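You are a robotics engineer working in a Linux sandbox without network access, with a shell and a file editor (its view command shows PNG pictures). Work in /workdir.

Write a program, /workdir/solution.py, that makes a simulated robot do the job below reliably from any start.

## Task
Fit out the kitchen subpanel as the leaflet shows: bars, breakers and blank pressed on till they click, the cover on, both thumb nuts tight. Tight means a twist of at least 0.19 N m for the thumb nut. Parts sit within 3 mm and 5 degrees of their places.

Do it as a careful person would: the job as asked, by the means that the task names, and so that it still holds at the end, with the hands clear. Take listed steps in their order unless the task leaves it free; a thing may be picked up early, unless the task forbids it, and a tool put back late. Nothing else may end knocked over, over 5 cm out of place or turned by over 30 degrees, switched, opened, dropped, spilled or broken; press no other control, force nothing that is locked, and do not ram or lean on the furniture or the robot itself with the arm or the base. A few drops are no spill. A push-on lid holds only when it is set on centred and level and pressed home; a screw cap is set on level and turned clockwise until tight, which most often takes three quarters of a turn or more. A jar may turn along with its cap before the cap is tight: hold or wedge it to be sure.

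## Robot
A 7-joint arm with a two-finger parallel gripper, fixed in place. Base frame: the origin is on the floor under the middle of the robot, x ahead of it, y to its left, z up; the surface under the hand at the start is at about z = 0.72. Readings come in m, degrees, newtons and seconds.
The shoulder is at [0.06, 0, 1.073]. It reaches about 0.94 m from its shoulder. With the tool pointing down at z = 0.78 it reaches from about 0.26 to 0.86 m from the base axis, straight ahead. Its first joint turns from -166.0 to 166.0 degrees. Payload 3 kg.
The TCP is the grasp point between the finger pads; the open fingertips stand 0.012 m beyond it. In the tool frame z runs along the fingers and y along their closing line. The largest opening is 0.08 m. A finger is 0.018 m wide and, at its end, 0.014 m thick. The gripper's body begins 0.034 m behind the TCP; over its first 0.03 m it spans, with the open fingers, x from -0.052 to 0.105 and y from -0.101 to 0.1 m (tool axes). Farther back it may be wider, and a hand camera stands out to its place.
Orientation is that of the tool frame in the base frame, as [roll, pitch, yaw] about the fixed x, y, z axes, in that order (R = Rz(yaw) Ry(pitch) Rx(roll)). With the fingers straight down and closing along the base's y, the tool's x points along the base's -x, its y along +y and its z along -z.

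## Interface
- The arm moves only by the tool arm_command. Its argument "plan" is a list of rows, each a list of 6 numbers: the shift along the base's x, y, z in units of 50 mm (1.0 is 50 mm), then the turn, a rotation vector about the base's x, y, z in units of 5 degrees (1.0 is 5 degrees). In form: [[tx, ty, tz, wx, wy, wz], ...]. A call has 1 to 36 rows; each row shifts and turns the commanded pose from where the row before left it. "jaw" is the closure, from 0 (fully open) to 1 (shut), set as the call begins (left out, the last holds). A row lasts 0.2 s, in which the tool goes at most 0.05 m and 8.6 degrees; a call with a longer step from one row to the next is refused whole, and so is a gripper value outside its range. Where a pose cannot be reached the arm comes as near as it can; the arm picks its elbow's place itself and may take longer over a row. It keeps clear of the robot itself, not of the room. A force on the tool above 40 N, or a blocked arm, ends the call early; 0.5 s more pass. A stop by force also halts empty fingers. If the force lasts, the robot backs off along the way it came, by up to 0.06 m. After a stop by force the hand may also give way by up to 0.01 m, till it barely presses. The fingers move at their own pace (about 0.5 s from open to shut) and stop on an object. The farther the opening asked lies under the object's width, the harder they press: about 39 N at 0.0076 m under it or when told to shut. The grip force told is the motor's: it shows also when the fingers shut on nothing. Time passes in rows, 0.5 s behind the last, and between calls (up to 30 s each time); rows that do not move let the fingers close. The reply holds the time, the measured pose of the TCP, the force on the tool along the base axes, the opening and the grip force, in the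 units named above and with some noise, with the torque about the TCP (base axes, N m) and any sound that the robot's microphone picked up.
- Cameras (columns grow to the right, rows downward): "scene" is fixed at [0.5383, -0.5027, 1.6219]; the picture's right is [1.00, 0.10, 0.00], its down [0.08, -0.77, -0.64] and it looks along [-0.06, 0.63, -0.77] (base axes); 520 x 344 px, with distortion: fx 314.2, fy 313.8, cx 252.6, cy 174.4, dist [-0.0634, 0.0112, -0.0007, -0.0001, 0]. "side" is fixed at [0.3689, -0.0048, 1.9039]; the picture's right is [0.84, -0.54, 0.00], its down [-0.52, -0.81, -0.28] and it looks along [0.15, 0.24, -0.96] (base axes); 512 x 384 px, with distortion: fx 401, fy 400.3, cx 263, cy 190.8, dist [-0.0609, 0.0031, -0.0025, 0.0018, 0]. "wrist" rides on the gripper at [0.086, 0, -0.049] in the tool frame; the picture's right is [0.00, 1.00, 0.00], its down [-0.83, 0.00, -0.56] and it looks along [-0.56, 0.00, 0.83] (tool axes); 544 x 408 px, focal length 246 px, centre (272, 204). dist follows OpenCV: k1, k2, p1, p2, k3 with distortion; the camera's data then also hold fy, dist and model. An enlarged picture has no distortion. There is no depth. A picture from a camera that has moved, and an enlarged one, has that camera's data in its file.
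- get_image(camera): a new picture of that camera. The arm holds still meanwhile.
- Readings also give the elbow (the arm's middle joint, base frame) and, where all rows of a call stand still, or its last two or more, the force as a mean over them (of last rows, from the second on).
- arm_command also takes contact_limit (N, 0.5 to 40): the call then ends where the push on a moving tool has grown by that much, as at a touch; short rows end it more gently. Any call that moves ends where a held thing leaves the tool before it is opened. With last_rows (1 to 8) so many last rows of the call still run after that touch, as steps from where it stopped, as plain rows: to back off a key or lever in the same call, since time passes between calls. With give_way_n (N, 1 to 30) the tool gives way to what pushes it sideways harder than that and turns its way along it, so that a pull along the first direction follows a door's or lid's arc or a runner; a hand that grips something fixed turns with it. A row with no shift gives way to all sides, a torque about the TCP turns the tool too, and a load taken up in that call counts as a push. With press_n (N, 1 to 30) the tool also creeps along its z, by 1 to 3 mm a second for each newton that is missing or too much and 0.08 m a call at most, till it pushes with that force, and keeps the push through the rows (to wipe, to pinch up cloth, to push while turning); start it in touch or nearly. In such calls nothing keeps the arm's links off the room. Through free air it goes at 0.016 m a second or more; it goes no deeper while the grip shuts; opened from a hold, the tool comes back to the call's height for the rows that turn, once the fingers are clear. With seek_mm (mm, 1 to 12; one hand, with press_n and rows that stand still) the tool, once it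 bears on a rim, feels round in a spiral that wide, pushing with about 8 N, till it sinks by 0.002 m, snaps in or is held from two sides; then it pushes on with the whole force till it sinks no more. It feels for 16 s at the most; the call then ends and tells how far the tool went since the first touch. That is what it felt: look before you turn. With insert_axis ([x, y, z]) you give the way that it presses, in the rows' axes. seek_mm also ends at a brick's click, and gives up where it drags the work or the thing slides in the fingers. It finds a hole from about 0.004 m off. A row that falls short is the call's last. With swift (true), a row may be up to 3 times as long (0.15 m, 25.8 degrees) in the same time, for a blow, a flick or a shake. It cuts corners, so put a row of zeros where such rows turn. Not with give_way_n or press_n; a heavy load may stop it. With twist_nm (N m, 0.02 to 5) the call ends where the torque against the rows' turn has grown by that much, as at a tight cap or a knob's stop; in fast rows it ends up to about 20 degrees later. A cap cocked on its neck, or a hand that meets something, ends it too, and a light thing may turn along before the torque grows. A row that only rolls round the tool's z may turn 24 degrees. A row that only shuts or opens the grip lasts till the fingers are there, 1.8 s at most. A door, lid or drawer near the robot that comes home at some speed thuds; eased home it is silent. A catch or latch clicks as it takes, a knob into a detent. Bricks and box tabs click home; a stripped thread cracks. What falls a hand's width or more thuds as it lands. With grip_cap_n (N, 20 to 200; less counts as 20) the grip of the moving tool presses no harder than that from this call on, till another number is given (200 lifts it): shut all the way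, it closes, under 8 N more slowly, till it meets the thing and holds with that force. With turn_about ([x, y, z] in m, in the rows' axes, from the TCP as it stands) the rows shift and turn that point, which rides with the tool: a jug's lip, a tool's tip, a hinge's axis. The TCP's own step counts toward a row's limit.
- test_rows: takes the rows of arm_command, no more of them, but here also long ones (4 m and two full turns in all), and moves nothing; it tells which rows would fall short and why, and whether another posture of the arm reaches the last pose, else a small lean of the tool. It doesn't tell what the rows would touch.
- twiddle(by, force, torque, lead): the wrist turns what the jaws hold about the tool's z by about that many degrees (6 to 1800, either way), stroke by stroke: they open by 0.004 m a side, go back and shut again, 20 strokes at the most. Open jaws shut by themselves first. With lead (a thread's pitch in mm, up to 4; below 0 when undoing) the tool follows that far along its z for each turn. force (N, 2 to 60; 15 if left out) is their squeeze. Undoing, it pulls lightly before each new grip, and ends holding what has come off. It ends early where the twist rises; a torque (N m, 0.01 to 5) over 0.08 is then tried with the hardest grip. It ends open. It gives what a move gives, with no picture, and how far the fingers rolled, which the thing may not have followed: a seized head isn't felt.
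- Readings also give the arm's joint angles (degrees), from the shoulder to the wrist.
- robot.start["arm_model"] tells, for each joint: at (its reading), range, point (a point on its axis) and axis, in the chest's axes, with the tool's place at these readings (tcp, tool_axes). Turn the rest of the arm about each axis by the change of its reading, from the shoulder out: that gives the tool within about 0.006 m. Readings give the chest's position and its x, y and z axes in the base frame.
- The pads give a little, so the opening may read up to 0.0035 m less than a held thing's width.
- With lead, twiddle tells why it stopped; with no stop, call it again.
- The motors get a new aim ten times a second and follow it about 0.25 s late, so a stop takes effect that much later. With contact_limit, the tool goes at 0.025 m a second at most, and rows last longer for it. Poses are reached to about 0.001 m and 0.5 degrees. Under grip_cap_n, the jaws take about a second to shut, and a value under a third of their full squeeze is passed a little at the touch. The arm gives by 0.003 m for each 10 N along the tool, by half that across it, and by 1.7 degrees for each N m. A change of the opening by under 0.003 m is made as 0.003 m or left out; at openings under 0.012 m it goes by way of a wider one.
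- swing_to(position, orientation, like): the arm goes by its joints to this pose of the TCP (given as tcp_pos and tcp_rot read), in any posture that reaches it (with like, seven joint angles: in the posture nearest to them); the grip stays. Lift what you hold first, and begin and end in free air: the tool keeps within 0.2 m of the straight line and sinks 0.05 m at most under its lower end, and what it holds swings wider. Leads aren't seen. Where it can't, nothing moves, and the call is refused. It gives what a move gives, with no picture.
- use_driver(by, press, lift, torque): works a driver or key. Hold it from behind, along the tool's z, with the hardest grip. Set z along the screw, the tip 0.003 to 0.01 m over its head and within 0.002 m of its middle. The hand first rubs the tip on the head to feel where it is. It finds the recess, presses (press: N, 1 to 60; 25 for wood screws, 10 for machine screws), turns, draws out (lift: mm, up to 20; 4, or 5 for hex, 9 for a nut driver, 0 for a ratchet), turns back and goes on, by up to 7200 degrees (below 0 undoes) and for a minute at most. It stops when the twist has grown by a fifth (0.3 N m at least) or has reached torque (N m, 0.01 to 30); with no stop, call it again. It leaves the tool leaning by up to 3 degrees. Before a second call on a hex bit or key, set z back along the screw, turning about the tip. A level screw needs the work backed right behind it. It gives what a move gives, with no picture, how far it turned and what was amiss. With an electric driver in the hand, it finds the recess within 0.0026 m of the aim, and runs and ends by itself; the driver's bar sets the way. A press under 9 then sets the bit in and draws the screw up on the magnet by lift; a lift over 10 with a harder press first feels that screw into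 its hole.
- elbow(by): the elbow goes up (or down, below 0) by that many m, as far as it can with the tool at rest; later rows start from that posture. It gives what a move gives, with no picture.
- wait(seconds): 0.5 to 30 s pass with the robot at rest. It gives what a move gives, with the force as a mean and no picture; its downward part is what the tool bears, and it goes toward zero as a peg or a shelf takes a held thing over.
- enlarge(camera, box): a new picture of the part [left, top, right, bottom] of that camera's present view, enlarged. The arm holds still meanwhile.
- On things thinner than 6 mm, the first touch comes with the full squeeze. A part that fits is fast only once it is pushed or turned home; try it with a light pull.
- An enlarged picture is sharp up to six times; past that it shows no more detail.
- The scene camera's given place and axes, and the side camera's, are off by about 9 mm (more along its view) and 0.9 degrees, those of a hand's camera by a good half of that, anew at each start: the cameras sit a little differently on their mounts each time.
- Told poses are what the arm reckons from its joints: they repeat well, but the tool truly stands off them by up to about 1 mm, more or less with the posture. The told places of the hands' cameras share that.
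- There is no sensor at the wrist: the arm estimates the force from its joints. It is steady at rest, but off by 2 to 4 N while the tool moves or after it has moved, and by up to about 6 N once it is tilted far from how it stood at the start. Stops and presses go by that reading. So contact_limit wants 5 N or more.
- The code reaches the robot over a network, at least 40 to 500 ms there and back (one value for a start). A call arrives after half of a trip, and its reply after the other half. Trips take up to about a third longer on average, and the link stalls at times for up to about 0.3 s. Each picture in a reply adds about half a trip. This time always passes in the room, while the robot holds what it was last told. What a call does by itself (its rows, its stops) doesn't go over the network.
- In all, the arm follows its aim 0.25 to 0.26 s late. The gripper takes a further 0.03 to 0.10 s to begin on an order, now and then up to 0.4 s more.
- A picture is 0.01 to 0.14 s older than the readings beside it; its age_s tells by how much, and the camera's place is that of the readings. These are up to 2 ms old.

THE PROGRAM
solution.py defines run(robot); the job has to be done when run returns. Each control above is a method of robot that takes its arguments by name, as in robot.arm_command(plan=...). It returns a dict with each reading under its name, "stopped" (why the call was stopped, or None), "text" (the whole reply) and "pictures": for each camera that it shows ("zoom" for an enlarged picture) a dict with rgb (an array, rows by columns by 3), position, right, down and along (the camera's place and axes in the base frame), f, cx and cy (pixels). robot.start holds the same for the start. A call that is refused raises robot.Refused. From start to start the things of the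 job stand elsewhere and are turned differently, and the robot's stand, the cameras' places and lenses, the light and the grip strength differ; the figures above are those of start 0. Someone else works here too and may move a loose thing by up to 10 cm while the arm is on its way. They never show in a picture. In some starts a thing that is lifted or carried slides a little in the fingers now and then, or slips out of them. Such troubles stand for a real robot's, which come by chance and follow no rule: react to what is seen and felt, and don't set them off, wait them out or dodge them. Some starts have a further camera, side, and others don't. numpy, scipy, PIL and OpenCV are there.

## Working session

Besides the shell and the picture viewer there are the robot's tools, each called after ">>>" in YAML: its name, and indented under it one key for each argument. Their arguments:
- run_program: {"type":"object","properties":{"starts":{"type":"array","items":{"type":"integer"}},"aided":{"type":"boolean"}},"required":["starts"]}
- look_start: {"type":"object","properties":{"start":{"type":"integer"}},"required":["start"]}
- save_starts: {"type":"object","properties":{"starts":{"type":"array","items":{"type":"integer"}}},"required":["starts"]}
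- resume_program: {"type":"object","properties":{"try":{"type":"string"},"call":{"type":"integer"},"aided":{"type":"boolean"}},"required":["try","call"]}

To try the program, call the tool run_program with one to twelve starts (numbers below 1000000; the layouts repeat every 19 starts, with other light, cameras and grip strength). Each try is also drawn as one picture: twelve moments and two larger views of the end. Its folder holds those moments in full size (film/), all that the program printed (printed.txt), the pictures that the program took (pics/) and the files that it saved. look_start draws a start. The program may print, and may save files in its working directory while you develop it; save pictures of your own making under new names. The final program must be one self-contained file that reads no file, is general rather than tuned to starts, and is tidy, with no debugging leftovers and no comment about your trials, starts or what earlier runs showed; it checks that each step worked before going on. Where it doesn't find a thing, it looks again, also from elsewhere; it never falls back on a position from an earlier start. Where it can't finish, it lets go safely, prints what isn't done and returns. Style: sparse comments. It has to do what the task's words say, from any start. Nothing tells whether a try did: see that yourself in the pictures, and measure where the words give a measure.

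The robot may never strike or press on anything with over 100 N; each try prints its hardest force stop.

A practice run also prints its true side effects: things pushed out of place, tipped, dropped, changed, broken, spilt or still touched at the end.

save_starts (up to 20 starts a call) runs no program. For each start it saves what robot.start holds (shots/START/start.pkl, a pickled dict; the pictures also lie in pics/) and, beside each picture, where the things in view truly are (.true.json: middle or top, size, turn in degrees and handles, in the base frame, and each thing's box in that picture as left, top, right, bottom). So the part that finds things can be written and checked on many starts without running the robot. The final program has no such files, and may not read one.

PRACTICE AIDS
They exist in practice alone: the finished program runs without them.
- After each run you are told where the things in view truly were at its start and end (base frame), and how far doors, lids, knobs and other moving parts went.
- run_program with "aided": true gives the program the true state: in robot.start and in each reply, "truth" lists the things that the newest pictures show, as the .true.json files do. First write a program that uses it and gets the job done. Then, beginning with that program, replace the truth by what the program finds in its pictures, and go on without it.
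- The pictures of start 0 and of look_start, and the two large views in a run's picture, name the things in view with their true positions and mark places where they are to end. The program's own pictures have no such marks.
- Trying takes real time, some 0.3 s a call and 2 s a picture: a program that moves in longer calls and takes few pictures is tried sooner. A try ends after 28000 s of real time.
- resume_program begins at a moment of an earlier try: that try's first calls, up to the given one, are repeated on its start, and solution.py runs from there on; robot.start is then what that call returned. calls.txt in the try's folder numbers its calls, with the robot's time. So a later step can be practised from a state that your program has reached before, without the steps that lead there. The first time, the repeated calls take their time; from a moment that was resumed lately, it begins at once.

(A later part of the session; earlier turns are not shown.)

```bash
cd /workdir; cat src/j_job.py src/z_run.py
```

```text
# ---------------------------------------------------------------- the job

def slot(number):
    return shift((number - 5) * PITCH * MM, 0, (BED + 1.5) * MM)


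STEPS = [(GROUND_BAR, shift(0, -PINS * MM, (FLOOR + 0.5) * MM)), (NEUTRAL_BAR, shift(0, PINS * MM, (FLOOR + 0.5) * MM)),
         (DOUBLE, slot(1.5)), (RED_BREAKER, slot(3)), (BLUE_BREAKER, slot(4)),
         (YELLOW_BREAKER, slot(6)), (YELLOW_BREAKER, slot(7)), (RED_BREAKER, slot(8)), (BLUE_BREAKER, slot(9)),
         (COVER, shift(z=LEDGE * MM)),
         (NUT, shift(-STUD * MM, 0, (LEDGE + SHEET) * MM)), (NUT, shift(STUD * MM, 0, (LEDGE + SHEET) * MM)),
         (BLANK, shift(z=(LEDGE + SHEET - 4) * MM))]
CROWN = Shape(STUDS + [Solid(apply(seat, solid.corners) / MM) for kind, seat in STEPS if kind in BREAKERS
                       for solid in kind.shape.solids[1:]], [circle(x, 0, 79.8, 2.1) for x in (-STUD, STUD)], step=1.2)
THREAD, HIGH_GRIP, LOW_GRIP, NUT_GAP = 6.3 * MM, 24.7 * MM, 17.5 * MM, 32 * MM
TIGHT = 0.19


class Fitter(Handler):
    """Fits the parts into the panel."""

    def __init__(self, robot):
        super().__init__(robot)
        self.current = None
        self.local = None  # the panel's pose as last seen from close by

    def get_bearings(self):
        far = self.find_panel()
        self.take_stock(far + self.survey(*WIDE_SURVEY), 0.55)
        if self.lacking():
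            self.take_stock(self.survey(*CLOSE_SURVEY), 0.52)

    def plan(self, kind, seats):
        """The next move for a part of this kind. It is looked at closely before anything roundabout is done for it."""
        self.search(kind)
        if kind is NUT:
            self.check_studs()
        strays = [t for t in self.things if t.astray]
        loose = sorted((t for t in self.loose(kind) if not t.astray), key=lambda t: (t is not self.current, t.rest > 0))
        ways = self.next_move, self.awkward_move, self.way_to_clear, self.way_to_push
        for group, way in itertools.product((strays, loose), ways):
            for thing in group:
                move = way(thing, seats)
                if move:
                    return move
            for thing in group:
                if not thing.confirmed:
                    self.inspect(thing)
                    return self.plan(kind, seats)
        for thing in strays + loose:
            thing.confirmed = False
        raise Trouble(f'the {kind.name} cannot be got at')

    def check_studs(self):
        """A nut that has fallen onto a stud is left there to be screwed down."""
        for thing, seat in itertools.product(self.loose(NUT), [self.panel @ seat for kind, seat in STEPS if kind is NUT]):
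            off = apply(inv(seat), thing.centre)
            if thing.confirmed and np.linalg.norm(off[:2]) < 4 * MM and off[2] < 19 * MM and abs(thing.pose[2, 2]) > 0.95:
                thing.pose, thing.astray, thing.fitted = seat, False, True
                raise Trouble('the nut has fallen onto a stud')

    def fetch(self, kind, seats):
        """Takes a part upright, regripping it as needed. Gives the seat that it can be brought to."""
        seen = None
        for _ in range(24):
            thing, grip, spot = self.plan(kind, seats)
            self.current = thing
            if thing is not seen and not thing.astray:
                seen = thing if self.inspect(thing) else None
                continue
            seen, thing.confirmed = None, False
            if grip.push is not None:
                self.shove(thing, grip)
            elif spot is not None:
                self.take(thing, grip)
                self.set_down(spot)
            elif thing.rest:
                self.roll(thing, grip)
            else:
                self.take(thing, grip)
                return inv(self.panel) @ self.at_seat([grip], seats)[grip]
        raise Trouble(f'the {kind.name} would not stand up')

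    def sight(self, seat):
        """The tool pose that brings the held part to its seat, from one picture of both."""
        kind = self.held.kind
        inside = kind in BARS + BREAKERS
        view = self.look_at_hand(apply(self.panel @ seat, (box(70, 60, 1) if inside else box(40, 30, 1)).corners))
        others = [(t.kind.bulk, t.pose) for t in self.things if t.fitted and (inside or t.kind not in BREAKERS)]
        others.append((kind.shape, self.arm.tool @ self.in_hand))
        shape = PANEL.shape if inside else CROWN
        panel, agreement = fit([view], shape, self.panel, slack(2, 0.2, 0.01, 0.2), (2, 1.2, 0.8, 0.6), others)
        self.local = panel if agreement > (0.5 if inside else 0.65) else self.panel
        sag = inv(self.arm.tool) @ self.arm.aim if kind is COVER else UPRIGHT
        return self.local @ seat @ inv(self.in_hand) @ sag

    def lower_to(self, seat, high, low, aside=UPRIGHT):
        """Brings the held part down where there is room beside its seat, and then onto it."""
        arm, beside = self.arm, aside @ seat
        self.travel(raised(self.panel @ beside @ inv(self.in_hand), high))
        goal = self.sight(beside)
        path = [raised(goal, high), raised(goal, low)]
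        if self.held.kind in BARS:
            path.append(raised(self.local @ seat @ inv(self.in_hand), low))
        if arm.follow(path, contact_limit=8):
            raise Trouble(f'the {self.held.kind.name} met something over its place')
        goal = self.sight(seat)
        arm.follow([raised(goal, low)], rest=1)
        arm.follow([raised(goal, -4 * MM)], stride=0.0015, contact_limit=6)
        self.check_hold()

    def height_over(self, seat):
        return (self.arm.tool @ self.in_hand)[2, 3] - (self.panel @ seat)[2, 3]

    def press_till_click(self, snaps):
        arm = self.arm
        for force in (12, 20, 26, 30):
            if arm.snaps == snaps:
                arm.press(force)
        arm.ease()
        return arm.snaps > snaps

    def leave(self, seat):
        thing = self.held
        self.let_go(self.width + (4.5 if thing.kind in BARS else 8) * MM, 0.08)
        thing.pose, thing.fitted = self.panel @ seat, True

    def snap_in(self, seat):
        arm, kind, snaps = self.arm, self.held.kind, self.arm.snaps
        if kind in BARS:
            self.lower_to(seat, 0.078, 0.025, shift(y=-13 * MM - seat[1, 3]))
        elif kind in BREAKERS:
            self.lower_to(seat, 0.078, 0.013, shift(2.5 * MM))
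        else:
            self.lower_to(seat, 0.04, 0.017)
        if arm.snaps == snaps and self.height_over(seat) > 4 * MM:
            arm.press(12, seek_mm=4)
        if not self.press_till_click(snaps):
            raise Trouble(f'the {kind.name} did not click')
        self.leave(seat)

    def lay_on(self, seat):
        """Lowers the cover over the breakers and the studs."""
        for feel in (False, True, True):
            self.lower_to(seat, 0.05, 0.022)
            if feel and self.height_over(seat) > 2.5 * MM:
                self.arm.press(10, seek_mm=4)
            self.look_at_hand()
            corners = apply(inv(self.panel @ seat) @ self.arm.tool @ self.in_hand, rectangle(STUD * MM, 0.05, 0))
            if corners[:, 2].max() < 4.5 * MM:
                return self.leave(seat)
            self.arm.follow([raised(self.arm.tool, 0.003), raised(self.arm.tool, 0.035)], stride=0.008)
        raise Trouble('the cover does not go on')

    def over_stud(self, seat):
        """The tool's pose at the foot of a stud, with the fingers beside the breakers and room to turn."""
        hands = [self.panel @ shift(*seat[:3, 3]) @ spin(EZ, yaw) @ DOWN for yaw in (0, 180)]
        postures, reached = self.linkage.solve([raised(T, 0.03) @ spin(EZ, a) for T in hands for a in (-45, 45)])
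        costs = self.linkage.strain(postures) + 100 * ~reached + abs(postures[:, 6] - self.linkage.easy[6].mean()) / 10
        return hands[costs.reshape(2, 2).sum(1).argmin()]

    def start_nut(self, seat):
        """Sets the nut on the tip of its stud and gives it a first turn."""
        arm, thing = self.arm, self.held
        yaw = heading((inv(self.panel) @ self.over_stud(seat))[:3, 1]) + 15 - heading(self.in_hand[1])
        start = shift(*seat[:3, 3] + THREAD * EZ) @ spin(EZ, yaw)
        self.lower_to(start, 0.035, 0.02)
        for feel in (True, True, False):
            self.look_at_hand()
            if self.height_over(start) < (1.8 if feel else 2.3) * MM:
                break
            if not feel:
                raise Trouble('the nut does not find its stud')
            arm.press(8, seek_mm=4)
            arm.follow([arm.tool])
        arm.follow([raised(arm.aim, -1.5 * MM) @ spin(EZ, 30)])
        self.held, thing.pose, thing.fitted = None, self.panel @ seat, True

    def screw_down(self, seat):
        arm, hand = self.arm, self.local @ inv(self.panel) @ self.over_stud(seat)
        if np.linalg.norm((arm.tool - hand)[:3, 3]) > 0.04:
            arm.jaws(NUT_GAP)
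            self.travel(raised(hand, 0.07))
        try:
            self.run_down(hand)
            self.tighten(hand)
        finally:
            arm.follow([raised(arm.aim, 0.02), raised(hand, 0.09)], gap=NUT_GAP, stride=0.02)

    def nut_height(self, hand):
        """How far the nut on this stud still stands over the cover."""
        arm, foot = self.arm, hand @ DOWN
        arm.follow([raised(hand, HIGH_GRIP)], gap=NUT_GAP, roll=20)
        view = self.view(apply(foot, box(22, 22, (-4, 26)).corners))
        T, agreement = max((fit_part([view], NUT, raised(foot, z * MM), slack(1, 5, 0.3, 10), (3, 2, 1, 0.6))
                            for z in (0, 3, 6)), key=lambda f: f[1])
        if agreement < 0.6:
            self.forget(self.occupant(inv(self.panel) @ foot))
            raise Trouble('the nut is not on its stud')
        return T[2, 3] - foot[2, 3]

    def run_down(self, hand):
        """Spins the nut down by quarter turns, with the fingertips above the breakers."""
        arm, high, before = self.arm, raised(hand, HIGH_GRIP), np.inf
        for _ in range(6):
            height = self.nut_height(hand)
            if height < (0.6 if before - height > 0.3 * MM else 1.3) * MM:
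                return
            push = 1.5 * MM * (before - height < 0.5 * MM)
            for _ in range(int(min(4 * height / MM + 1, 14))):
                arm.follow([high @ spin(EZ, -45)], gap=NUT_GAP, roll=20)
                if arm.follow([raised(high, -push) @ spin(EZ, 45)], gap=SHUT, roll=12) or arm.gap < 0.02:
                    break
            before = height
        raise Trouble('the nut does not run down')

    def stroke(self, hand, gap):
        """A short turn with the fingers deep beside the nut. Gives the twists and the openings along it."""
        arm, low, readings = self.arm, raised(hand, LOW_GRIP), []
        arm.follow([low @ spin(EZ, -20)], gap=NUT_GAP, stride=0.005)
        arm.jaws(gap)
        for yaw in range(-16, 21, 4):
            arm.follow([low @ spin(EZ, yaw)])
            readings.append((arm.reply['wrist_torque'][2], arm.gap))
        return np.transpose(readings)

    def tighten(self, hand):
        """The nut is tight when the wrist feels it and the pads ride over its corners."""
        idle, signs = self.stroke(hand, NUT_GAP)[0].mean(), 0
        for _ in range(16):
            twists, gaps = self.stroke(hand, SHUT)
            felt, rise = np.sort(twists)[-3:].mean() - idle, (gaps - np.minimum.accumulate(gaps)).max()
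            signs += felt > TIGHT + (0.06 if rise > 0.5 * MM else 0.25)
            if signs == 2:
                return
        raise Trouble('the nut does not get tight')

    def occupant(self, seat):
        place = (self.panel @ seat)[:3, 3]
        return next((t for t in self.things if t.fitted and np.linalg.norm(t.pose[:3, 3] - place) < 3 * MM
                     and t.kind is not COVER), None)

    def clear_sides(self, seat):
        """Moves off the small parts that could not be got at with the cover on."""
        self.search(COVER)
        for thing in [t for t in self.loose(NUT) + self.loose(BLANK) if not t.astray]:
            covered = Obstacles(self.bodies(thing) + [(COVER.bulk, self.panel @ seat), (STAND, UPRIGHT)], self.panel)
            grips = grips_at(thing.kind, thing.rest)
            if thing in self.things and not self.usable(thing.pose, grips, covered, 1, 5 * MM) and self.inspect(thing):
                wishes = dict(rest=thing.rest, then=[grip for grip in grips if grip.final or thing.rest])
                move = (self.way_to_move(thing, grips, **wishes)
                        or self.way_to_move(thing, awkward_grips_at(thing.kind, thing.rest), **wishes))
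                if move:
                    self.take(*move[:2])
                    self.set_down(move[2])

    def press_again(self, kind, pose):
        """Grips a part where it sits loose and presses it on. Tells whether it clicked."""
        arm = self.arm
        *_, grip = self.at_seat([grip for grip in grips_at(kind, 0) if grip.final], [pose])
        goal = raised(pose @ grip.pose, (5 if kind in BREAKERS else 1) * MM)
        arm.jaws(grip.width + 8 * MM)
        self.travel(raised(goal, LIFT))
        self.descend(goal)
        arm.jaws(SHUT)
        clicked = abs(arm.gap - grip.width) < 4 * MM and self.press_till_click(arm.snaps)
        self.let_go(grip.width + 8 * MM)
        return clicked

    def press_home(self):
        """Presses on again what has been heard to pop off. Bars are out of reach once breakers stand beside them."""
        arm = self.arm
        for thing in sorted(self.things, key=lambda t: np.linalg.norm(t.centre - arm.tool[:3, 3])):
            if arm.pops and thing.fitted and thing.kind not in (COVER, NUT):
                grips = [grip for grip in grips_at(thing.kind, 0) if grip.final]
                if thing.kind not in BARS or self.usable(thing.pose, grips, self.obstacles(thing), 1, 0):
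                    with contextlib.suppress(Trouble):
                        arm.pops -= self.persist(self.press_again, thing.kind, thing.pose, attempts=2)
        arm.pops = 0

    def blank_fell_in(self, seat):
        """Black on black, a blank that has fallen into its slot is told by feel. It is pressed home there."""
        pose = self.panel @ seat
        if BLANK in self.lacking() and any(np.linalg.norm((place - pose[:3, 3])[:2]) < 0.04 for place in self.missed_at):
            with contextlib.suppress(Trouble):
                return self.press_again(BLANK, pose)
        return False

    def install(self, kind, seat):
        if kind is COVER:
            self.clear_sides(seat)
        if kind is BLANK and self.blank_fell_in(seat):
            return
        if not (kind is NUT and self.occupant(seat)):
            put = {COVER: self.lay_on, NUT: self.start_nut}.get(kind, self.snap_in)
            put(self.fetch(kind, self.ways_in(kind, seat)))
        if kind is NUT:
            self.screw_down(seat)

    def ways_in(self, kind, seat):
        return [self.panel @ seat @ spin(EZ, yaw) for yaw in range(0, 360, 180 if kind in BARS else max(kind.period, 90))]

    def recover(self):
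        """Gets the hand free and empty after a trouble."""
        arm, thing = self.arm, self.held
        if self.panel is None:
            return
        for stray in self.things:
            stray.confirmed &= not stray.astray
        tool, low = arm.tool, self.ground + (0.17 if thing else 0.12) - arm.tool[2, 3]
        if low > 0:
            arm.follow([raised(arm.aim, low)], stride=0.02)
        if thing and arm.gap < self.width - 3 * MM:
            thing.pose, self.held = tool @ self.in_hand, None
            self.forget(thing)
            self.dropped.add(thing.kind)
        if self.held:
            spot = self.free_spot(thing, self.grip, self.lay)
            if spot is None:
                raise Trouble(f'there is no room to set the {thing.kind.name} down')
            self.set_down(spot)

    def persist(self, action, *args, attempts=16):
        """Does something, clearing up and trying again after each trouble."""
        for attempt in range(attempts):
            try:
                if attempt:
                    self.recover()
                return action(*args)
            except Exception as trouble:
                last = str(trouble)
                print(f'Trouble: {last}.')
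        raise Trouble(last)

    def carry_out(self, kind, seat):
        self.persist(self.install, kind, seat)
        self.press_home()

    def stand_back(self):
        """Sets down what is still held and takes the hand clear."""
        arm = self.arm
        with contextlib.suppress(Trouble):
            self.persist(self.recover, attempts=4)
        with contextlib.suppress(Trouble):
            self.persist(lambda: self.travel(self.linkage.forward(self.overhead(arm.q))[0][0]), attempts=3)


def run(robot):
    fitter, done = Fitter(robot), 0
    try:
        fitter.persist(fitter.get_bearings, attempts=3)
        for kind, seat in STEPS:
            fitter.carry_out(kind, seat)
            done += 1
    except Trouble as trouble:
        print(f'Giving up: {trouble}. Not fitted: {", ".join(kind.name for kind, _ in STEPS[done:])}.')
    else:
        print('The subpanel is fitted out.')
    if fitter.panel is not None:
        fitter.stand_back()
```

```bash
cd /workdir; cat src/g_look.py
```

```text
# ---------------------------------------------------------------- looking

WIDE_SURVEY = 0.36, np.arange(-0.5, 0.52, 0.25), (-0.07, 0.18)
CLOSE_SURVEY = 0.25, np.arange(-0.5, 0.52, 0.16), (-0.15, 0.02, 0.18, 0.34)


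class Looker(Mover):
    """Finds the panel and the parts."""

    def __init__(self, robot):
        super().__init__(robot)
        self.wood, self.empty_panel = None, []
        self.missed_at, self.phantoms, self.dropped = [], [], set()

    def view(self, around=None):
        view = self.arm.view(around)
        view.maps = tone_maps(view.rgb, self.wood)
        return view

    def sweep(self, height, tilt):
        """Pictures of all that lies before the robot, taken from well above it."""
        arm, views = self.arm, []
        bearings = [-75, -45, -15, 15, 45, 75, 100]
        for bearing in bearings[::-1] if self.linkage.bearing(arm.tool[:3, 3]) > 12 else bearings:
            T = spin(EZ, bearing) @ spin(EY, tilt) @ DOWN
            eye = self.linkage.shoulder + apply(spin(EZ, bearing), [0.42, 0, height])
            T[:3, 3] = eye - apply(T, arm.camera[:3, 3])
            arm.swing(T, self.linkage.solve(T)[0][0])
            views.append(arm.view())
        self.wood = bench_colour(np.vstack([v.rgb[::3, ::3].reshape(-1, 3) for v in views]), 60)
        for view in views:
            view.maps = tone_maps(view.rgb, self.wood)
        return views

    def panel_views(self):
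        """Close views of the panel from several sides."""
        middle, front = apply(self.panel, [0, 0, 0.03]), heading(self.panel[:3, 1])
        ways = [(-120, 0, 0), (-85, 25, 0), (-45, -8, 12), (0, 32, 0), (0, -12, 0), (45, 5, -15), (85, 25, 0), (125, 0, 0)]
        poses = [self.arm.gaze(middle, 0.25, front + yaw, tilt, roll) for yaw, tilt, roll in ways]
        views = []
        for T, reached in zip(poses, self.linkage.solve(poses)[1]):
            if reached:
                with contextlib.suppress(NoWay):
                    self.travel(T)
                    views.append(self.view(apply(self.panel, PANEL.shape.corners)))
        return views

    def measure_panel(self, views):
        """The row of slots repeats, so the fit is begun at several places along it."""
        guesses = [fit(views, PANEL.shape, self.panel @ shift(x=d * MM), slack(20, 5, 0.5, 5), (10, 6, 4, 3))[0]
                   for d in (0, -18, 18, -36, 36, -56, 56)]
        guesses.sort(key=lambda T: -likeness(views, PANEL, T, (), ground=T[2, 3])[0])
        told = [v.told for v in views]
        for guess in guesses:
            level = shift(*guess[:2, 3], self.ground) @ spin(EZ, heading(guess[:, 0]))
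            T, agreement = calibrate(views, PANEL.shape, level)
            if agreement > 0.68:
                self.panel = T
                return True
            self.arm.mount[:] = np.eye(4)
            for view, U in zip(views, told):
                view.told = U
        return False

    def find_panel(self):
        """Finds the panel and, by it, where the camera truly sits. Gives the views taken."""
        level = 0.72
        for height, tilt in ((0.15, 12), (0.10, 24), (0.20, 2)):
            far = self.sweep(height, tilt)
            for _, self.panel in seek(far, PANEL, [], level, 2):
                if apply(inv(self.panel), self.linkage.shoulder)[1] > 0:
                    self.panel = self.panel @ shift(y=0.04) @ spin(EZ, 180)
                self.things = [Thing(LEAFLET, find_leaflet(far, self.panel))]
                near = self.panel_views()
                if len(near) > 3 and self.measure_panel(near):
                    self.measure_wood(far)
                    self.empty_panel = near
                    self.things = [Thing(LEAFLET, find_leaflet(far, self.panel))]
                    return far
        self.panel = None
        raise Trouble('the panel is not to be found')

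    def measure_wood(self, views):
        spots = [(x, y, 0) for x in np.arange(-0.6, 0.6, 0.02) for y in np.arange(-0.18, 0.2, 0.02) if abs(x) > 0.2]
        pixels = []
        for view in views:
            uv = view.project(apply(self.panel, spots))
            column, row = uv[view.inside(uv, 2)].astype(int).T
            pixels.append(view.rgb[row, column])
        self.wood = bench_colour(np.vstack(pixels), 25)
        for view in views:
            view.maps = tone_maps(view.rgb, self.wood)

    def vantage(self, target, distance, thing=None, unlike=()):
        """A pose from which the camera sees target freely, from above if it can, or else from another side."""
        arm, obstacles, others = self.arm, self.obstacles(), self.bodies(thing)
        ways = list(itertools.product((1, 1.25, 1.6), range(0, 360, 30), (34, 22, 10, -2, -14)))
        poses = [arm.gaze(target, distance * k, yaw, tilt) for k, yaw, tilt in ways]
        postures, reached = self.linkage.solve(poses)
        costs = np.array([60 * k - 0.7 * tilt for k, _, tilt in ways]) + 0.07 * abs(postures - arm.q).sum(1)
        costs += self.linkage.strain(postures)
        eyes = np.array([apply(T, arm.camera[:3, 3]) for T in poses])
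        for view in unlike:
            costs += 60 * (unit(eyes - target) @ unit(view.pose[:3, 3] - target) > 0.9)
        joints = self.linkage.forward(postures)[1]
        marks = target[None] if thing is None else apply(thing.pose, thing.kind.shape.spots[::5])
        best, least = None, np.inf
        for i in np.argsort(costs):
            if reached[i] and costs[i] < least and self.leeway(obstacles, poses[i], joints[i], 0.03) >= 0.03:
                hidden = np.any([shape.hides(apply(inv(T), marks), apply(inv(T), eyes[i])) for shape, T in others], 0)
                if costs[i] + 80 * hidden.mean() < least:
                    best, least = poses[i], costs[i] + 80 * hidden.mean()
        if best is None:
            raise NoWay('there is no place to look from')
        return best

    def survey(self, distance, xs, ys):
        views = []
        for i, x in enumerate(xs):
            for y in ys[::-1] if i % 2 else ys:
                with contextlib.suppress(NoWay):
                    self.travel(self.vantage(apply(self.panel, [x, y, 0.01]), distance))
                    views.append(self.view())
        return views

    def on_bench(self, place):
        spot = apply(inv(self.panel), place)[:2]
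        return (spot > BENCH[0] - 0.01).all() and (spot < BENCH[1] - [-0.01, 0.05]).all()

    def squared(self, kind, T):
        """A nut is taken as square to the panel, so that it can be gripped along the walls."""
        return T @ spin(EZ, heading((inv(T) @ self.panel)[:, 0])) if kind is NUT else T

    def lacking(self):
        return [kind for kind, count in STOCK.items() if sum(t.kind is kind for t in self.things) < count]

    def on_cover(self, place):
        covers = [t.pose for t in self.things if t.kind is COVER]
        return any((abs(apply(inv(T), place)) < COVER.shape.hi + 0.008)[:2].all() for T in covers)

    def may_be_at(self, kind, place):
        return self.on_bench(place) and all(
            sort is not kind or np.linalg.norm(false - place) > 0.6 * kind.shape.radius for sort, false in self.phantoms)

    def take_stock(self, views, least):
        """Adds the parts that are still lacking, as far as the views show them on the bare bench."""
        for kind in self.lacking():
            wanted = STOCK[kind] - sum(t.kind is kind for t in self.things)
            for _, T in seek(views, kind, self.bodies(), self.ground, wanted,
                             lambda p: self.may_be_at(kind, p) and not self.on_cover(p)):
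                near = showing(views, apply(T, kind.shape.centre), self.bodies(), 4) or views
                score, T = polish(near, kind, T, self.bodies(), self.ground)
                if score > least:
                    self.things.append(Thing(kind, self.squared(kind, T), kind in self.dropped))

    def hunt(self, views, tries):
        """Follows up the tones of the lacking parts, wherever and however these may lie."""
        for kind in self.lacking():
            places = [p for p in tone_places(views, kind, self.bodies(), self.ground) if self.may_be_at(kind, p)][:tries]
            for place in [self.panel[:3, 3]] * (kind in BARS and kind in self.dropped) + places:
                thing = Thing(kind, shift(*place - hub(kind)), True)
                with contextlib.suppress(NoWay):
                    if kind in self.lacking() and self.examine(thing):
                        self.things.append(thing)
                    elif kind in self.lacking():
                        self.phantoms.append((kind, place))

    def over_panel(self, place):
        return (abs(apply(inv(self.panel), place)) < PANEL.shape.hi)[:2].all()

    def panel_again(self):
        """The views of the empty panel taken anew, each with a map of what has changed. Only there do tones count."""
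        pairs = []
        self.arm.jaws(OPEN)
        for earlier in self.empty_panel:
            with contextlib.suppress(NoWay):
                self.travel(earlier.tool)
                view = self.view(apply(self.panel, PANEL.shape.corners))
                change = changes(view, earlier, self.ground + FLOOR * MM)
                view.maps = (view.maps * change[..., None]).astype(np.uint8)
                pairs.append((view, change))
        return pairs

    def examine(self, thing):
        """Close looks from several sides at a part that may lie anyhow. Tells whether it is there."""
        kind, others, views = thing.kind, self.bodies(thing), []
        place = apply(thing.pose, hub(kind))
        boxed = kind in BARS and self.over_panel(place)
        if boxed:
            pairs = self.panel_again()
            strength, line = new_bar(pairs, self.panel, others)
            stray = Stray([view for view, _ in pairs], kind, others, self.ground)
            finds = [stray.bar_along(line)] if strength > 0.2 else []
        else:
            around = place + box(1, 1, 0.5).corners / MM * (kind.shape.radius + 0.025)
            for _ in range(3):
                self.travel(self.vantage(place, 0.34 if kind is COVER else 0.19, thing, views))
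                views.append(self.view(around))
            places = [p for p in tone_places(views, kind, others, self.ground)
                      if np.linalg.norm(p - place) < kind.shape.radius + 0.02]
            stray = Stray(views, kind, others, self.ground)
            finds = map(stray.best, places[:2])
        least = 0.4 if boxed else 0.6 if kind.tone in (DARK, GREY) else 0.53 if kind in BREAKERS else 0.45
        for score, T in finds:
            if score > least:
                U = nearest_rest(kind, T, self.ground)
                usual = (apart(T, U)[1] < 4 and abs(kind.lowest(T) - self.ground) < 3 * MM
                         or stray.rate(U, slack(10, 1, 0.1, 10))[0] > score - 0.03 and apart(T, U)[0] < 4 * MM)
                thing.astray = not usual or (kind is not COVER and self.on_cover(apply(T, kind.shape.centre)))
                if thing.astray:
                    T = self.squared(kind, T) if abs(T[2, 2]) > 0.9 else T @ spin(EZ, heading(T[2]) * (kind is NUT))
                    thing.pose = raised(T, max(0.0, self.ground - kind.lowest(T)))
                else:
                    thing.pose = self.squared(kind, U)
                thing.confirmed = True
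                if boxed:
                    thing.doubted_at = thing.centre
                return True
        return False

    def share_shown(self, view, thing):
        """How much of a thing the view should show."""
        spots = apply(thing.pose, thing.kind.shape.spots)
        return (view.inside(view.project(spots), 5) & ~view.blocked(spots, self.bodies(thing))).mean()

    def recheck(self, view, *known):
        """Forgets the loose things that are not where the view should show them, and looks for them in it."""
        gone = []
        for thing in self.things:
            if (thing.kind in STOCK and not (thing.fitted or thing.astray) and thing is not self.held and thing not in known
                    and self.share_shown(view, thing) > (0.5 if thing.kind is COVER else 0.85)):
                score, T = settle([view], thing.kind, thing.pose, self.bodies(thing), self.ground, (3, 1.5, 1))
                if score < 0.42:
                    gone.append(thing)
                elif score > 0.7 and np.linalg.norm(thing.centre - view.pose[:3, 3]) < 0.3:
                    thing.pose = T
        for thing in gone:
            self.forget(thing)
        if gone:
            self.take_stock([view], 0.6)

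    def forget(self, thing):
        self.things.remove(thing)
        self.missed_at.append(thing.centre)

    def search(self, kind):
        """Looks for a part of this kind, and for any that has just gone missing: nearby, then all over the bench."""
        lost = bool(self.missed_at)
        while self.lacking() and self.missed_at:
            place, views = self.missed_at.pop(), []
            for distance in (0.3, 0.25):
                with contextlib.suppress(NoWay):
                    if self.lacking():
                        self.travel(self.vantage(place * [1, 1, 0] + (self.ground + 0.01) * EZ, distance, unlike=views))
                        views.append(self.view())
                        self.recheck(views[-1])
                        self.take_stock(views, 0.58)
            self.hunt(views, 2)
        self.missed_at = []
        for survey, least, tries in ((WIDE_SURVEY, 0.6, 2), (CLOSE_SURVEY, 0.52, 5)):
            if not self.loose(kind) or (lost and self.lacking()):
                views = self.survey(*survey)
                self.take_stock(views, least)
                self.hunt(views, tries)
        if not all([self.inspect(t) for t in self.things[:] if t.astray and not t.confirmed]):
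            self.search(kind)
        if not self.loose(kind):
            self.phantoms = []
            raise Trouble(f'the {kind.name} is not to be found')

    def loose(self, kind):
        return [t for t in self.things if t.kind is kind and not t.fitted]

    def inspect(self, thing):
        """A close look at a thing. Tells whether it is there; if not, it is forgotten."""
        if self.examine(thing) if thing.astray else self.measure(thing):
            return True
        self.forget(thing)
        self.phantoms.append((thing.kind, thing.centre))
        return False

    def measure(self, thing):
        """Finds just where a part lies on the bench, and checks on its neighbours."""
        kind, close = thing.kind, []
        for least in (0.72, 0.62, 0.56):
            self.travel(self.vantage(thing.centre, 0.3 if kind is COVER else 0.2, thing, close))
            wide = self.view()
            self.recheck(wide, thing)
            others = self.bodies(thing)
            score, T = polish([wide], kind, thing.pose, others, self.ground)
            if score < 0.7:
                for _, U in seek([wide], kind, others, self.ground, 1,
                                 lambda p: self.on_bench(p) and np.linalg.norm(p - thing.centre) < 0.3):
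                    rival = polish([wide], kind, U, others, self.ground)
                    if rival[0] > score + 0.05:
                        score, T = rival
            if score > 0.5 and np.linalg.norm(apply(T, kind.shape.centre) - thing.centre) > 0.03:
                thing.pose, close = T, []
                continue
            around = apply(T, kind.shape.centre) + box(1, 1, 0.4).corners / MM * (kind.shape.radius + 0.012)
            close.append(wide if kind is COVER else self.view(around))
            score, T = polish(close, kind, T, others, self.ground)
            if score > 0.55:
                thing.pose = self.squared(kind, T)
            if score > least:
                thing.confirmed = True
                return True
        return False
```

```bash
cd /workdir; cat src/i_hand.py
```

```text
# ---------------------------------------------------------------- picking up and setting down

LIFT = 55 * MM


class Handler(Looker):
    """Takes parts, stands them up and sets them down."""

    def __init__(self, robot):
        super().__init__(robot)
        self.grip = self.lay = None
        self.bad_spots, self.let_downs = [], collections.Counter()

    def usable(self, pose, grips, obstacles, count=6, margin=3 * MM):
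        """Some grips that the hand can take on a part at pose, best first."""
        tools = [pose @ grip.pose for grip in grips]
        if not tools:
            return []
        postures, reached = self.linkage.solve(tools + [backed(T, LIFT) for T in tools])
        joints, found = self.linkage.forward(postures)[1], []
        costs = [grip.cost + 12 * self.let_downs[grip] for grip in grips] + 1.5 * self.linkage.strain(postures[:len(grips)])
        for i in sorted(np.flatnonzero(reached.reshape(2, -1).all(0)), key=lambda i: costs[i]):
            room = self.room_for(obstacles, tools[i], grips[i].gap, joints[i], margin)
            if room >= margin:
                found.append((costs[i] - 1.5 * room / MM, i))
                if len(found) >= count:
                    break
        return [grips[i] for _, i in sorted(found)]

    @staticmethod
    def room_for(obstacles, tool, gap, joints, least):
        room = min(12 * MM, obstacles.arm_room(joints))
        ways = (raised, backed) if abs(tool[2, 1]) > 0.03 else (raised,)
        for T in [tool] + [way(tool, height) for way in ways for height in (LIFT / 2, LIFT)]:
            if room >= least:
                room = min(room, obstacles.hand_room(T, gap, 12 * MM))
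        return room

    def at_seat(self, grips, seats):
        """The grips with which a part can be brought to one of its seats, each with that seat."""
        pairs = list(itertools.product(grips, seats))
        tools = [seat @ grip.pose for grip, seat in pairs]
        postures, reached = self.linkage.solve(tools + [raised(T, 0.1) for T in tools])
        strain = abs(postures[:len(pairs), 6] - self.linkage.easy[6].mean())
        return {pairs[i][0]: pairs[i][1] for i in np.argsort(-strain) if reached.reshape(2, -1).all(0)[i]}

    def onward(self, kind, rest, seats):
        """The grips that bring a part in this rest a step nearer to its seat."""
        if rest == 0:
            return list(self.at_seat([grip for grip in grips_at(kind, 0) if grip.final], seats))
        if kind in BARS:
            return rolls()
        return [grip for grip in grips_at(kind, rest) if grip in grips_at(kind, 0)]

    def free_spot(self, thing, grip, lay, then=None, shun=None):
        """A pose on the bench at which the part can be set down, and taken again by one of the grips then."""
        kind, obstacles = thing.kind, self.obstacles(thing)
        shape = kind.bulk
        local = np.array([(x, y, 0) for x in np.arange(-0.6, 0.61, 0.025) for y in np.arange(-0.18, 0.45, 0.025)])
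        grid = apply(self.panel, local)
        space = cKDTree(obstacles.points[:, :2]).query(grid[:, :2])[0]
        reach = np.linalg.norm((grid - self.linkage.shoulder)[:, :2], axis=1)
        edge = np.minimum(local[:, :2] - BENCH[0], BENCH[1] - local[:, :2]).min(1)
        way = np.linspace(apply(inv(self.panel), thing.centre), local, 20)
        over_panel = (abs(way[..., :2]) < PANEL.shape.hi[:2]).all(2).mean(0)
        costs = 3 * (shape.radius + 0.07 - space).clip(0) + 0.5 * abs(reach - 0.58) + 1.5 * (0.14 - edge).clip(0)
        costs += 0.3 * np.linalg.norm(grid - thing.centre, axis=1) + 0.5 * np.sqrt(over_panel)
        keep = (space > (shape.hi - shape.lo)[:2].min() / 2 + 0.012) & (reach > 0.33) & (reach < 0.78)
        for place in self.bad_spots:
            costs += 0.3 * (np.linalg.norm(grid - place, axis=1) < 0.09)
        if shun is not None:
            keep &= np.linalg.norm(grid - shun, axis=1) > 0.16 + shape.radius
        places = []
        for i in np.argsort(costs):
            if keep[i] and len(places) < 60 and all(np.linalg.norm(grid[i] - p) > 0.04 for p in places):
                places.append(grid[i])
        for group in (places[:4], places[4:20], places[20:]):
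            poses = [shift(*p) @ spin(EZ, yaw) @ centred(kind, lay) for p in group for yaw in range(0, 360, 20)]
            poses = [T for T in poses if self.is_on_bench(shape, T) and obstacles.room(shape, T, 0.014) >= 0.014]
            if not poses:
                continue
            postures, reached = self.linkage.solve([T @ grip.pose for T in poses])
            joints = self.linkage.forward(postures)[1]
            strain = (abs(postures - self.linkage.easy.mean(1)) / np.ptp(self.linkage.easy, axis=1))[:, 3:].max(1)
            for i in np.argsort(strain):
                if (reached[i] and self.room_for(obstacles, poses[i] @ grip.pose, grip.gap, joints[i], 8 * MM) >= 8 * MM
                        and self.usable(poses[i], [grip], obstacles, 1)
                        and (then is None or self.usable(poses[i], then, obstacles, 1, 9 * MM))):
                    return poses[i]
        return None

    def is_on_bench(self, shape, T):
        corners = apply(inv(self.panel) @ T, shape.corners)[:, :2]
        return (corners > BENCH[0] + 0.02).all() and (corners < BENCH[1] - 0.02).all()

    def grips_on(self, thing):
        return self.any_grips_on(thing) if thing.astray else grips_at(thing.kind, thing.rest)

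    def any_grips_on(self, thing):
        return suiting(any_grips(thing.kind), raised(thing.pose, -self.ground), 0.65)

    def way_to_move(self, thing, grips, rest, **wishes):
        for grip in self.usable(thing.pose, grips, self.obstacles(thing))[:4]:
            spot = self.free_spot(thing, grip, thing.kind.rests[rest], **wishes)
            if spot is not None:
                return thing, grip, spot
        return None

    def way_back(self, thing, grips, margin=2 * MM):
        """A move that brings a part onto the open bench, as nearly upright as can be."""
        kind = thing.kind
        grips = self.usable(thing.pose, grips, self.obstacles(thing), 24, margin)
        for grip in [grip for grip in grips if slips_over(thing, grip)][:12]:
            better = [other for other in suiting(any_grips(kind), grip.lay) if other.rank < grip.rank]
            then = better[:40] if better and grip.rank >= len(kind.rests) else None
            spot = self.free_spot(thing, grip, grip.lay, then)
            if spot is not None:
                return thing, grip, spot
        return None

    def next_move(self, thing, seats):
        """What to do next for a part, as (part, grip, where to set it down or None); None if nothing can be done."""
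        if thing.astray:
            return self.way_back(thing, self.any_grips_on(thing))
        kind, rest = thing.kind, thing.rest
        onward = self.onward(kind, rest, seats)
        if rest == 0 or kind in BARS:
            grips = self.usable(thing.pose, onward, self.obstacles(thing), margin=(4 if rest else 3) * MM)
            move = (thing, grips[0], None) if grips else None
        else:
            move = self.way_to_move(thing, onward, 0, then=self.onward(kind, 0, seats))
        return move or self.way_to_move(thing, grips_at(kind, rest), rest, then=onward)

    def awkward_move(self, thing, seats):
        kind, rest = thing.kind, thing.rest
        if not thing.astray:
            move = self.way_to_move(thing, awkward_grips_at(kind, rest), rest, then=self.onward(kind, rest, seats))
            if move:
                return move
        grips = self.any_grips_on(thing)
        steep = [grip for grip in grips if (thing.pose @ grip.pose)[2, 2] < -0.85]
        steep = steep[::2 * (len(steep) // 1200) + 1]
        askew = [rolled(grip, angle) for grip in steep for angle in (-7, 7, -13, 13, -19, 19)]
        return self.way_back(thing, askew + grips, 1.2 * MM)

    def way_to_push(self, thing, _):
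        """A shove that takes a part to where it can be gripped, or else away from the panel's wall."""
        shape, obstacles, grips = thing.kind.bulk, self.obstacles(thing), self.grips_on(thing)[:200]
        tight = min(obstacles.room(shape, thing.pose, 2 * MM), 2 * MM) - MM
        every, worths = list(shoves(thing, self.panel)), {}
        for push in {tuple(shove.push) for shove in every}:
            poses = [shift(*np.multiply(push, share)) @ thing.pose for share in (0.3, 0.65, 1)]
            if self.is_on_bench(shape, poses[-1]) and all(obstacles.room(shape, T, 2 * MM) >= tight for T in poses):
                off_wall = abs((abs(apply(inv(self.panel) @ poses[-1], shape.centre)) - PANEL.shape.hi)[:2].max())
                worths[push] = off_wall + bool(self.usable(poses[-1], grips, obstacles, 1, 5 * MM))
        for push in sorted(worths, key=worths.get, reverse=True):
            alike = [shove for shove in every if tuple(shove.push) == push]
            for shove in self.usable(thing.pose, alike, obstacles, 12, 1.5 * MM):
                if self.usable(shift(*push) @ thing.pose, [shove], obstacles, 1, 1.5 * MM):
                    return thing, shove, None
        return None

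    def way_to_clear(self, thing, _):
        """A move that takes a neighbour out of the way."""
        loose = [t for t in self.things if t.kind in STOCK and not (t.fitted or t.astray) and t is not thing]
        loose.sort(key=lambda t: np.linalg.norm(t.centre - thing.centre) - t.kind.shape.radius)
        grips = self.grips_on(thing)[:400]

        def free_without(others):
            return self.usable(thing.pose, grips, self.obstacles(thing, *others), 1)

        for count in range(1, 6):
            if free_without(loose[:count]):
                for other in loose[:count]:
                    if not free_without([t for t in loose[:count] if t is not other]):
                        for choice in (grips_at, awkward_grips_at):
                            move = self.way_to_move(other, choice(other.kind, other.rest), other.rest, shun=thing.centre)
                            if move:
                                return move
        return None

    def hover(self, thing, grip):
        """Goes over a part and, where one picture can tell, makes sure that it has not moved."""
        self.let_downs[grip] += 1
        self.arm.jaws(grip.gap)
        self.travel(backed(thing.pose @ grip.pose, LIFT))
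        view, place = self.view(), thing.centre
        shown = self.share_shown(view, thing) > (0.2 if thing.kind is COVER else 0.45)
        if shown and np.linalg.norm(place - thing.doubted_at) > 3 * MM:
            ground = None if thing.astray else self.ground
            score, T = settle([view], thing.kind, thing.pose, self.bodies(thing), ground, (3, 1.5, 1, 0.6))
            if score < 0.55 or apart(T, thing.pose)[0] > 5 * MM:
                thing.doubted_at = place
                raise Trouble(f'the {thing.kind.name} is not where it was')
            thing.pose = raised(T, max(0.0, self.ground - 0.5 * MM - thing.kind.lowest(T)))
        self.recheck(view, thing)
        if not self.usable(thing.pose, [grip], self.obstacles(thing), margin=MM):
            thing.doubted_at = place
            raise Trouble(f'something is in the way of the {thing.kind.name}')

    def descend(self, goal):
        """A touch just short of the goal is taken for the bench."""
        arm = self.arm
        arm.follow([backed(goal, LIFT - 5 * MM)])
        if arm.feel(goal, 9, 2.5 * MM):
            if arm.tool[2, 3] > goal[2, 3] + 2.5 * MM:
                arm.follow([backed(goal, LIFT)])
                raise Trouble('the hand met something')
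            arm.follow([backed(goal, max(0.0, arm.tool[2, 3] - goal[2, 3]) + MM)])

    def take(self, thing, grip):
        arm = self.arm
        self.hover(thing, grip)
        self.descend(thing.pose @ grip.pose)
        if thing.astray:
            arm.pinch_softly()
        arm.jaws(SHUT)
        widths = np.array([12, 17, 21]) * MM if thing.astray and thing.kind in BARS else grip.width
        if np.min(abs(arm.gap + 1.5 * MM - widths)) > 3.5 * MM or arm.reply['grip_force'] < 10:
            arm.jaws(grip.gap)
            arm.follow([backed(arm.aim, LIFT)], stride=0.01)
            raise Trouble(f'the {thing.kind.name} was not gripped')
        self.held, self.in_hand, self.width = thing, inv(arm.aim) @ thing.pose, arm.gap
        self.grip, self.lay = grip, thing.kind.rests[thing.rest] if grip.lay is None else grip.lay
        top = raised(arm.aim, LIFT)
        if thing.astray:
            self.pull_free()
        self.let_downs.clear()
        arm.follow([raised(arm.aim, 8 * MM), top], stride=0.02)
        self.check_hold()

    def pull_free(self):
        """Draws up a part that may be jammed, or may have clicked in where it fell; a little harder at each try."""
        arm, pops, name = self.arm, self.arm.pops, self.held.kind.name
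        limit = min(15 + 5 * sum(self.let_downs.values()), 32)
        held_back = arm.follow([raised(arm.aim, 0.025)], stride=0.003, contact_limit=limit)
        popped = arm.pops > pops
        arm.pops -= popped
        if held_back and not popped and arm.gap > self.width - 3 * MM:
            self.let_go(self.grip.gap)
            raise Trouble(f'the {name} is stuck')

    def check_hold(self):
        if self.arm.gap < self.width - 3 * MM:
            raise Trouble(f'the {self.held.kind.name} slipped out')

    def look_at_hand(self, *also):
        """Measures how the part sits in the fingers. Gives the view."""
        arm, kind, shape = self.arm, self.held.kind, self.held.kind.shape
        self.check_hold()
        view = self.view(np.vstack([apply(arm.tool @ self.in_hand, shape.corners * 1.1), *also]))
        loose = np.r_[np.array([5, 0.5, 5]) * MM, np.radians([1.5, 10, 15 if kind is NUT else 1.5])]
        slides = itertools.product((0, -6, 6), (0, 6), (0, -12, 12))
        if kind is BLANK:  # black in black fingers: only its slide along them can be told
            loose[[0, 4]], slides = (0.4 * MM, np.radians(0.5)), [(0, z, 0) for z in (0, 3, 6, 9)]
        best, enough = (None, 0), 0.88 if kind is BLANK else 0.92 if kind is NUT else 0.72
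        for x, z, a in slides:
            guess = arm.tool @ shift(x * MM, 0, z * MM) @ spin(EY, a) @ self.in_hand
            found = fit_part([view], kind, guess, loose, (3, 2, 1, 0.6), self.bodies(), arm.tool[:3, :3])
            best = max(best, found, key=lambda f: f[1])
            if best[1] > enough:
                break
        if best[1] > 0.4:
            self.in_hand = inv(arm.tool) @ best[0]
        return view

    def let_go(self, gap, lift=LIFT):
        arm = self.arm
        if self.held:
            self.held.pose, self.held = arm.tool @ self.in_hand, None
        arm.jaws(gap)
        arm.follow([raised(arm.aim, z * MM) for z in (4, 8, 12, 20)] + [raised(arm.aim, lift)], stride=0.02)

    def set_down(self, spot):
        arm, thing = self.arm, self.held
        try:
            self.travel(raised(spot @ inv(self.in_hand), 0.075))
        except NoWay:
            self.travel(raised(spot @ inv(self.in_hand), 0.04))
        if thing.kind not in BARS:
            self.recheck(self.look_at_hand())
        goal = spot @ inv(self.in_hand)
        if not arm.feel(raised(goal, 4 * MM), 7, 5 * MM):
            arm.follow([raised(goal, -1.2 * MM)], stride=0.0015, contact_limit=6)
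        self.check_hold()
        if arm.tool[2, 3] > goal[2, 3] + 9 * MM:
            arm.follow([raised(arm.aim, LIFT)])
            self.bad_spots.append(apply(spot, thing.kind.shape.centre))
            raise Trouble('the spot is not free')
        self.let_go(self.grip.gap)
        thing.pose, thing.confirmed = spot, False

    def shove(self, thing, grip):
        arm, start = self.arm, thing.pose @ grip.pose
        self.hover(thing, grip)
        self.descend(start)
        arm.follow([shift(*grip.push) @ start], stride=0.005, contact_limit=12)
        thing.pose, thing.confirmed = shift(*(arm.tool - start)[:2, 3]) @ thing.pose, False
        arm.follow([shift(*-3 * MM * unit(grip.push)) @ arm.aim, raised(arm.aim, LIFT)], stride=0.015)

    def roll(self, thing, grip):
        """Rolls a lying bar onto its base: one pad's edge presses on the base's side, the other pad backs it up."""
        arm = self.arm
        self.hover(thing, grip)
        arm.jaws(ROLL_GAP)
        path = [thing.pose @ T for T in grip.path]
        self.descend(raised(path[0], 6 * MM))
        arm.follow(path[:1], stride=0.002, rest=1)
        arm.follow(path[1:], rest=1)
        arm.jaws(ROLL_GAP + 10 * MM)
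        arm.follow([raised(arm.aim, LIFT)], stride=0.015)
        thing.pose = thing.pose @ inv(thing.kind.rests[1]) @ shift(y=4 * MM)
```

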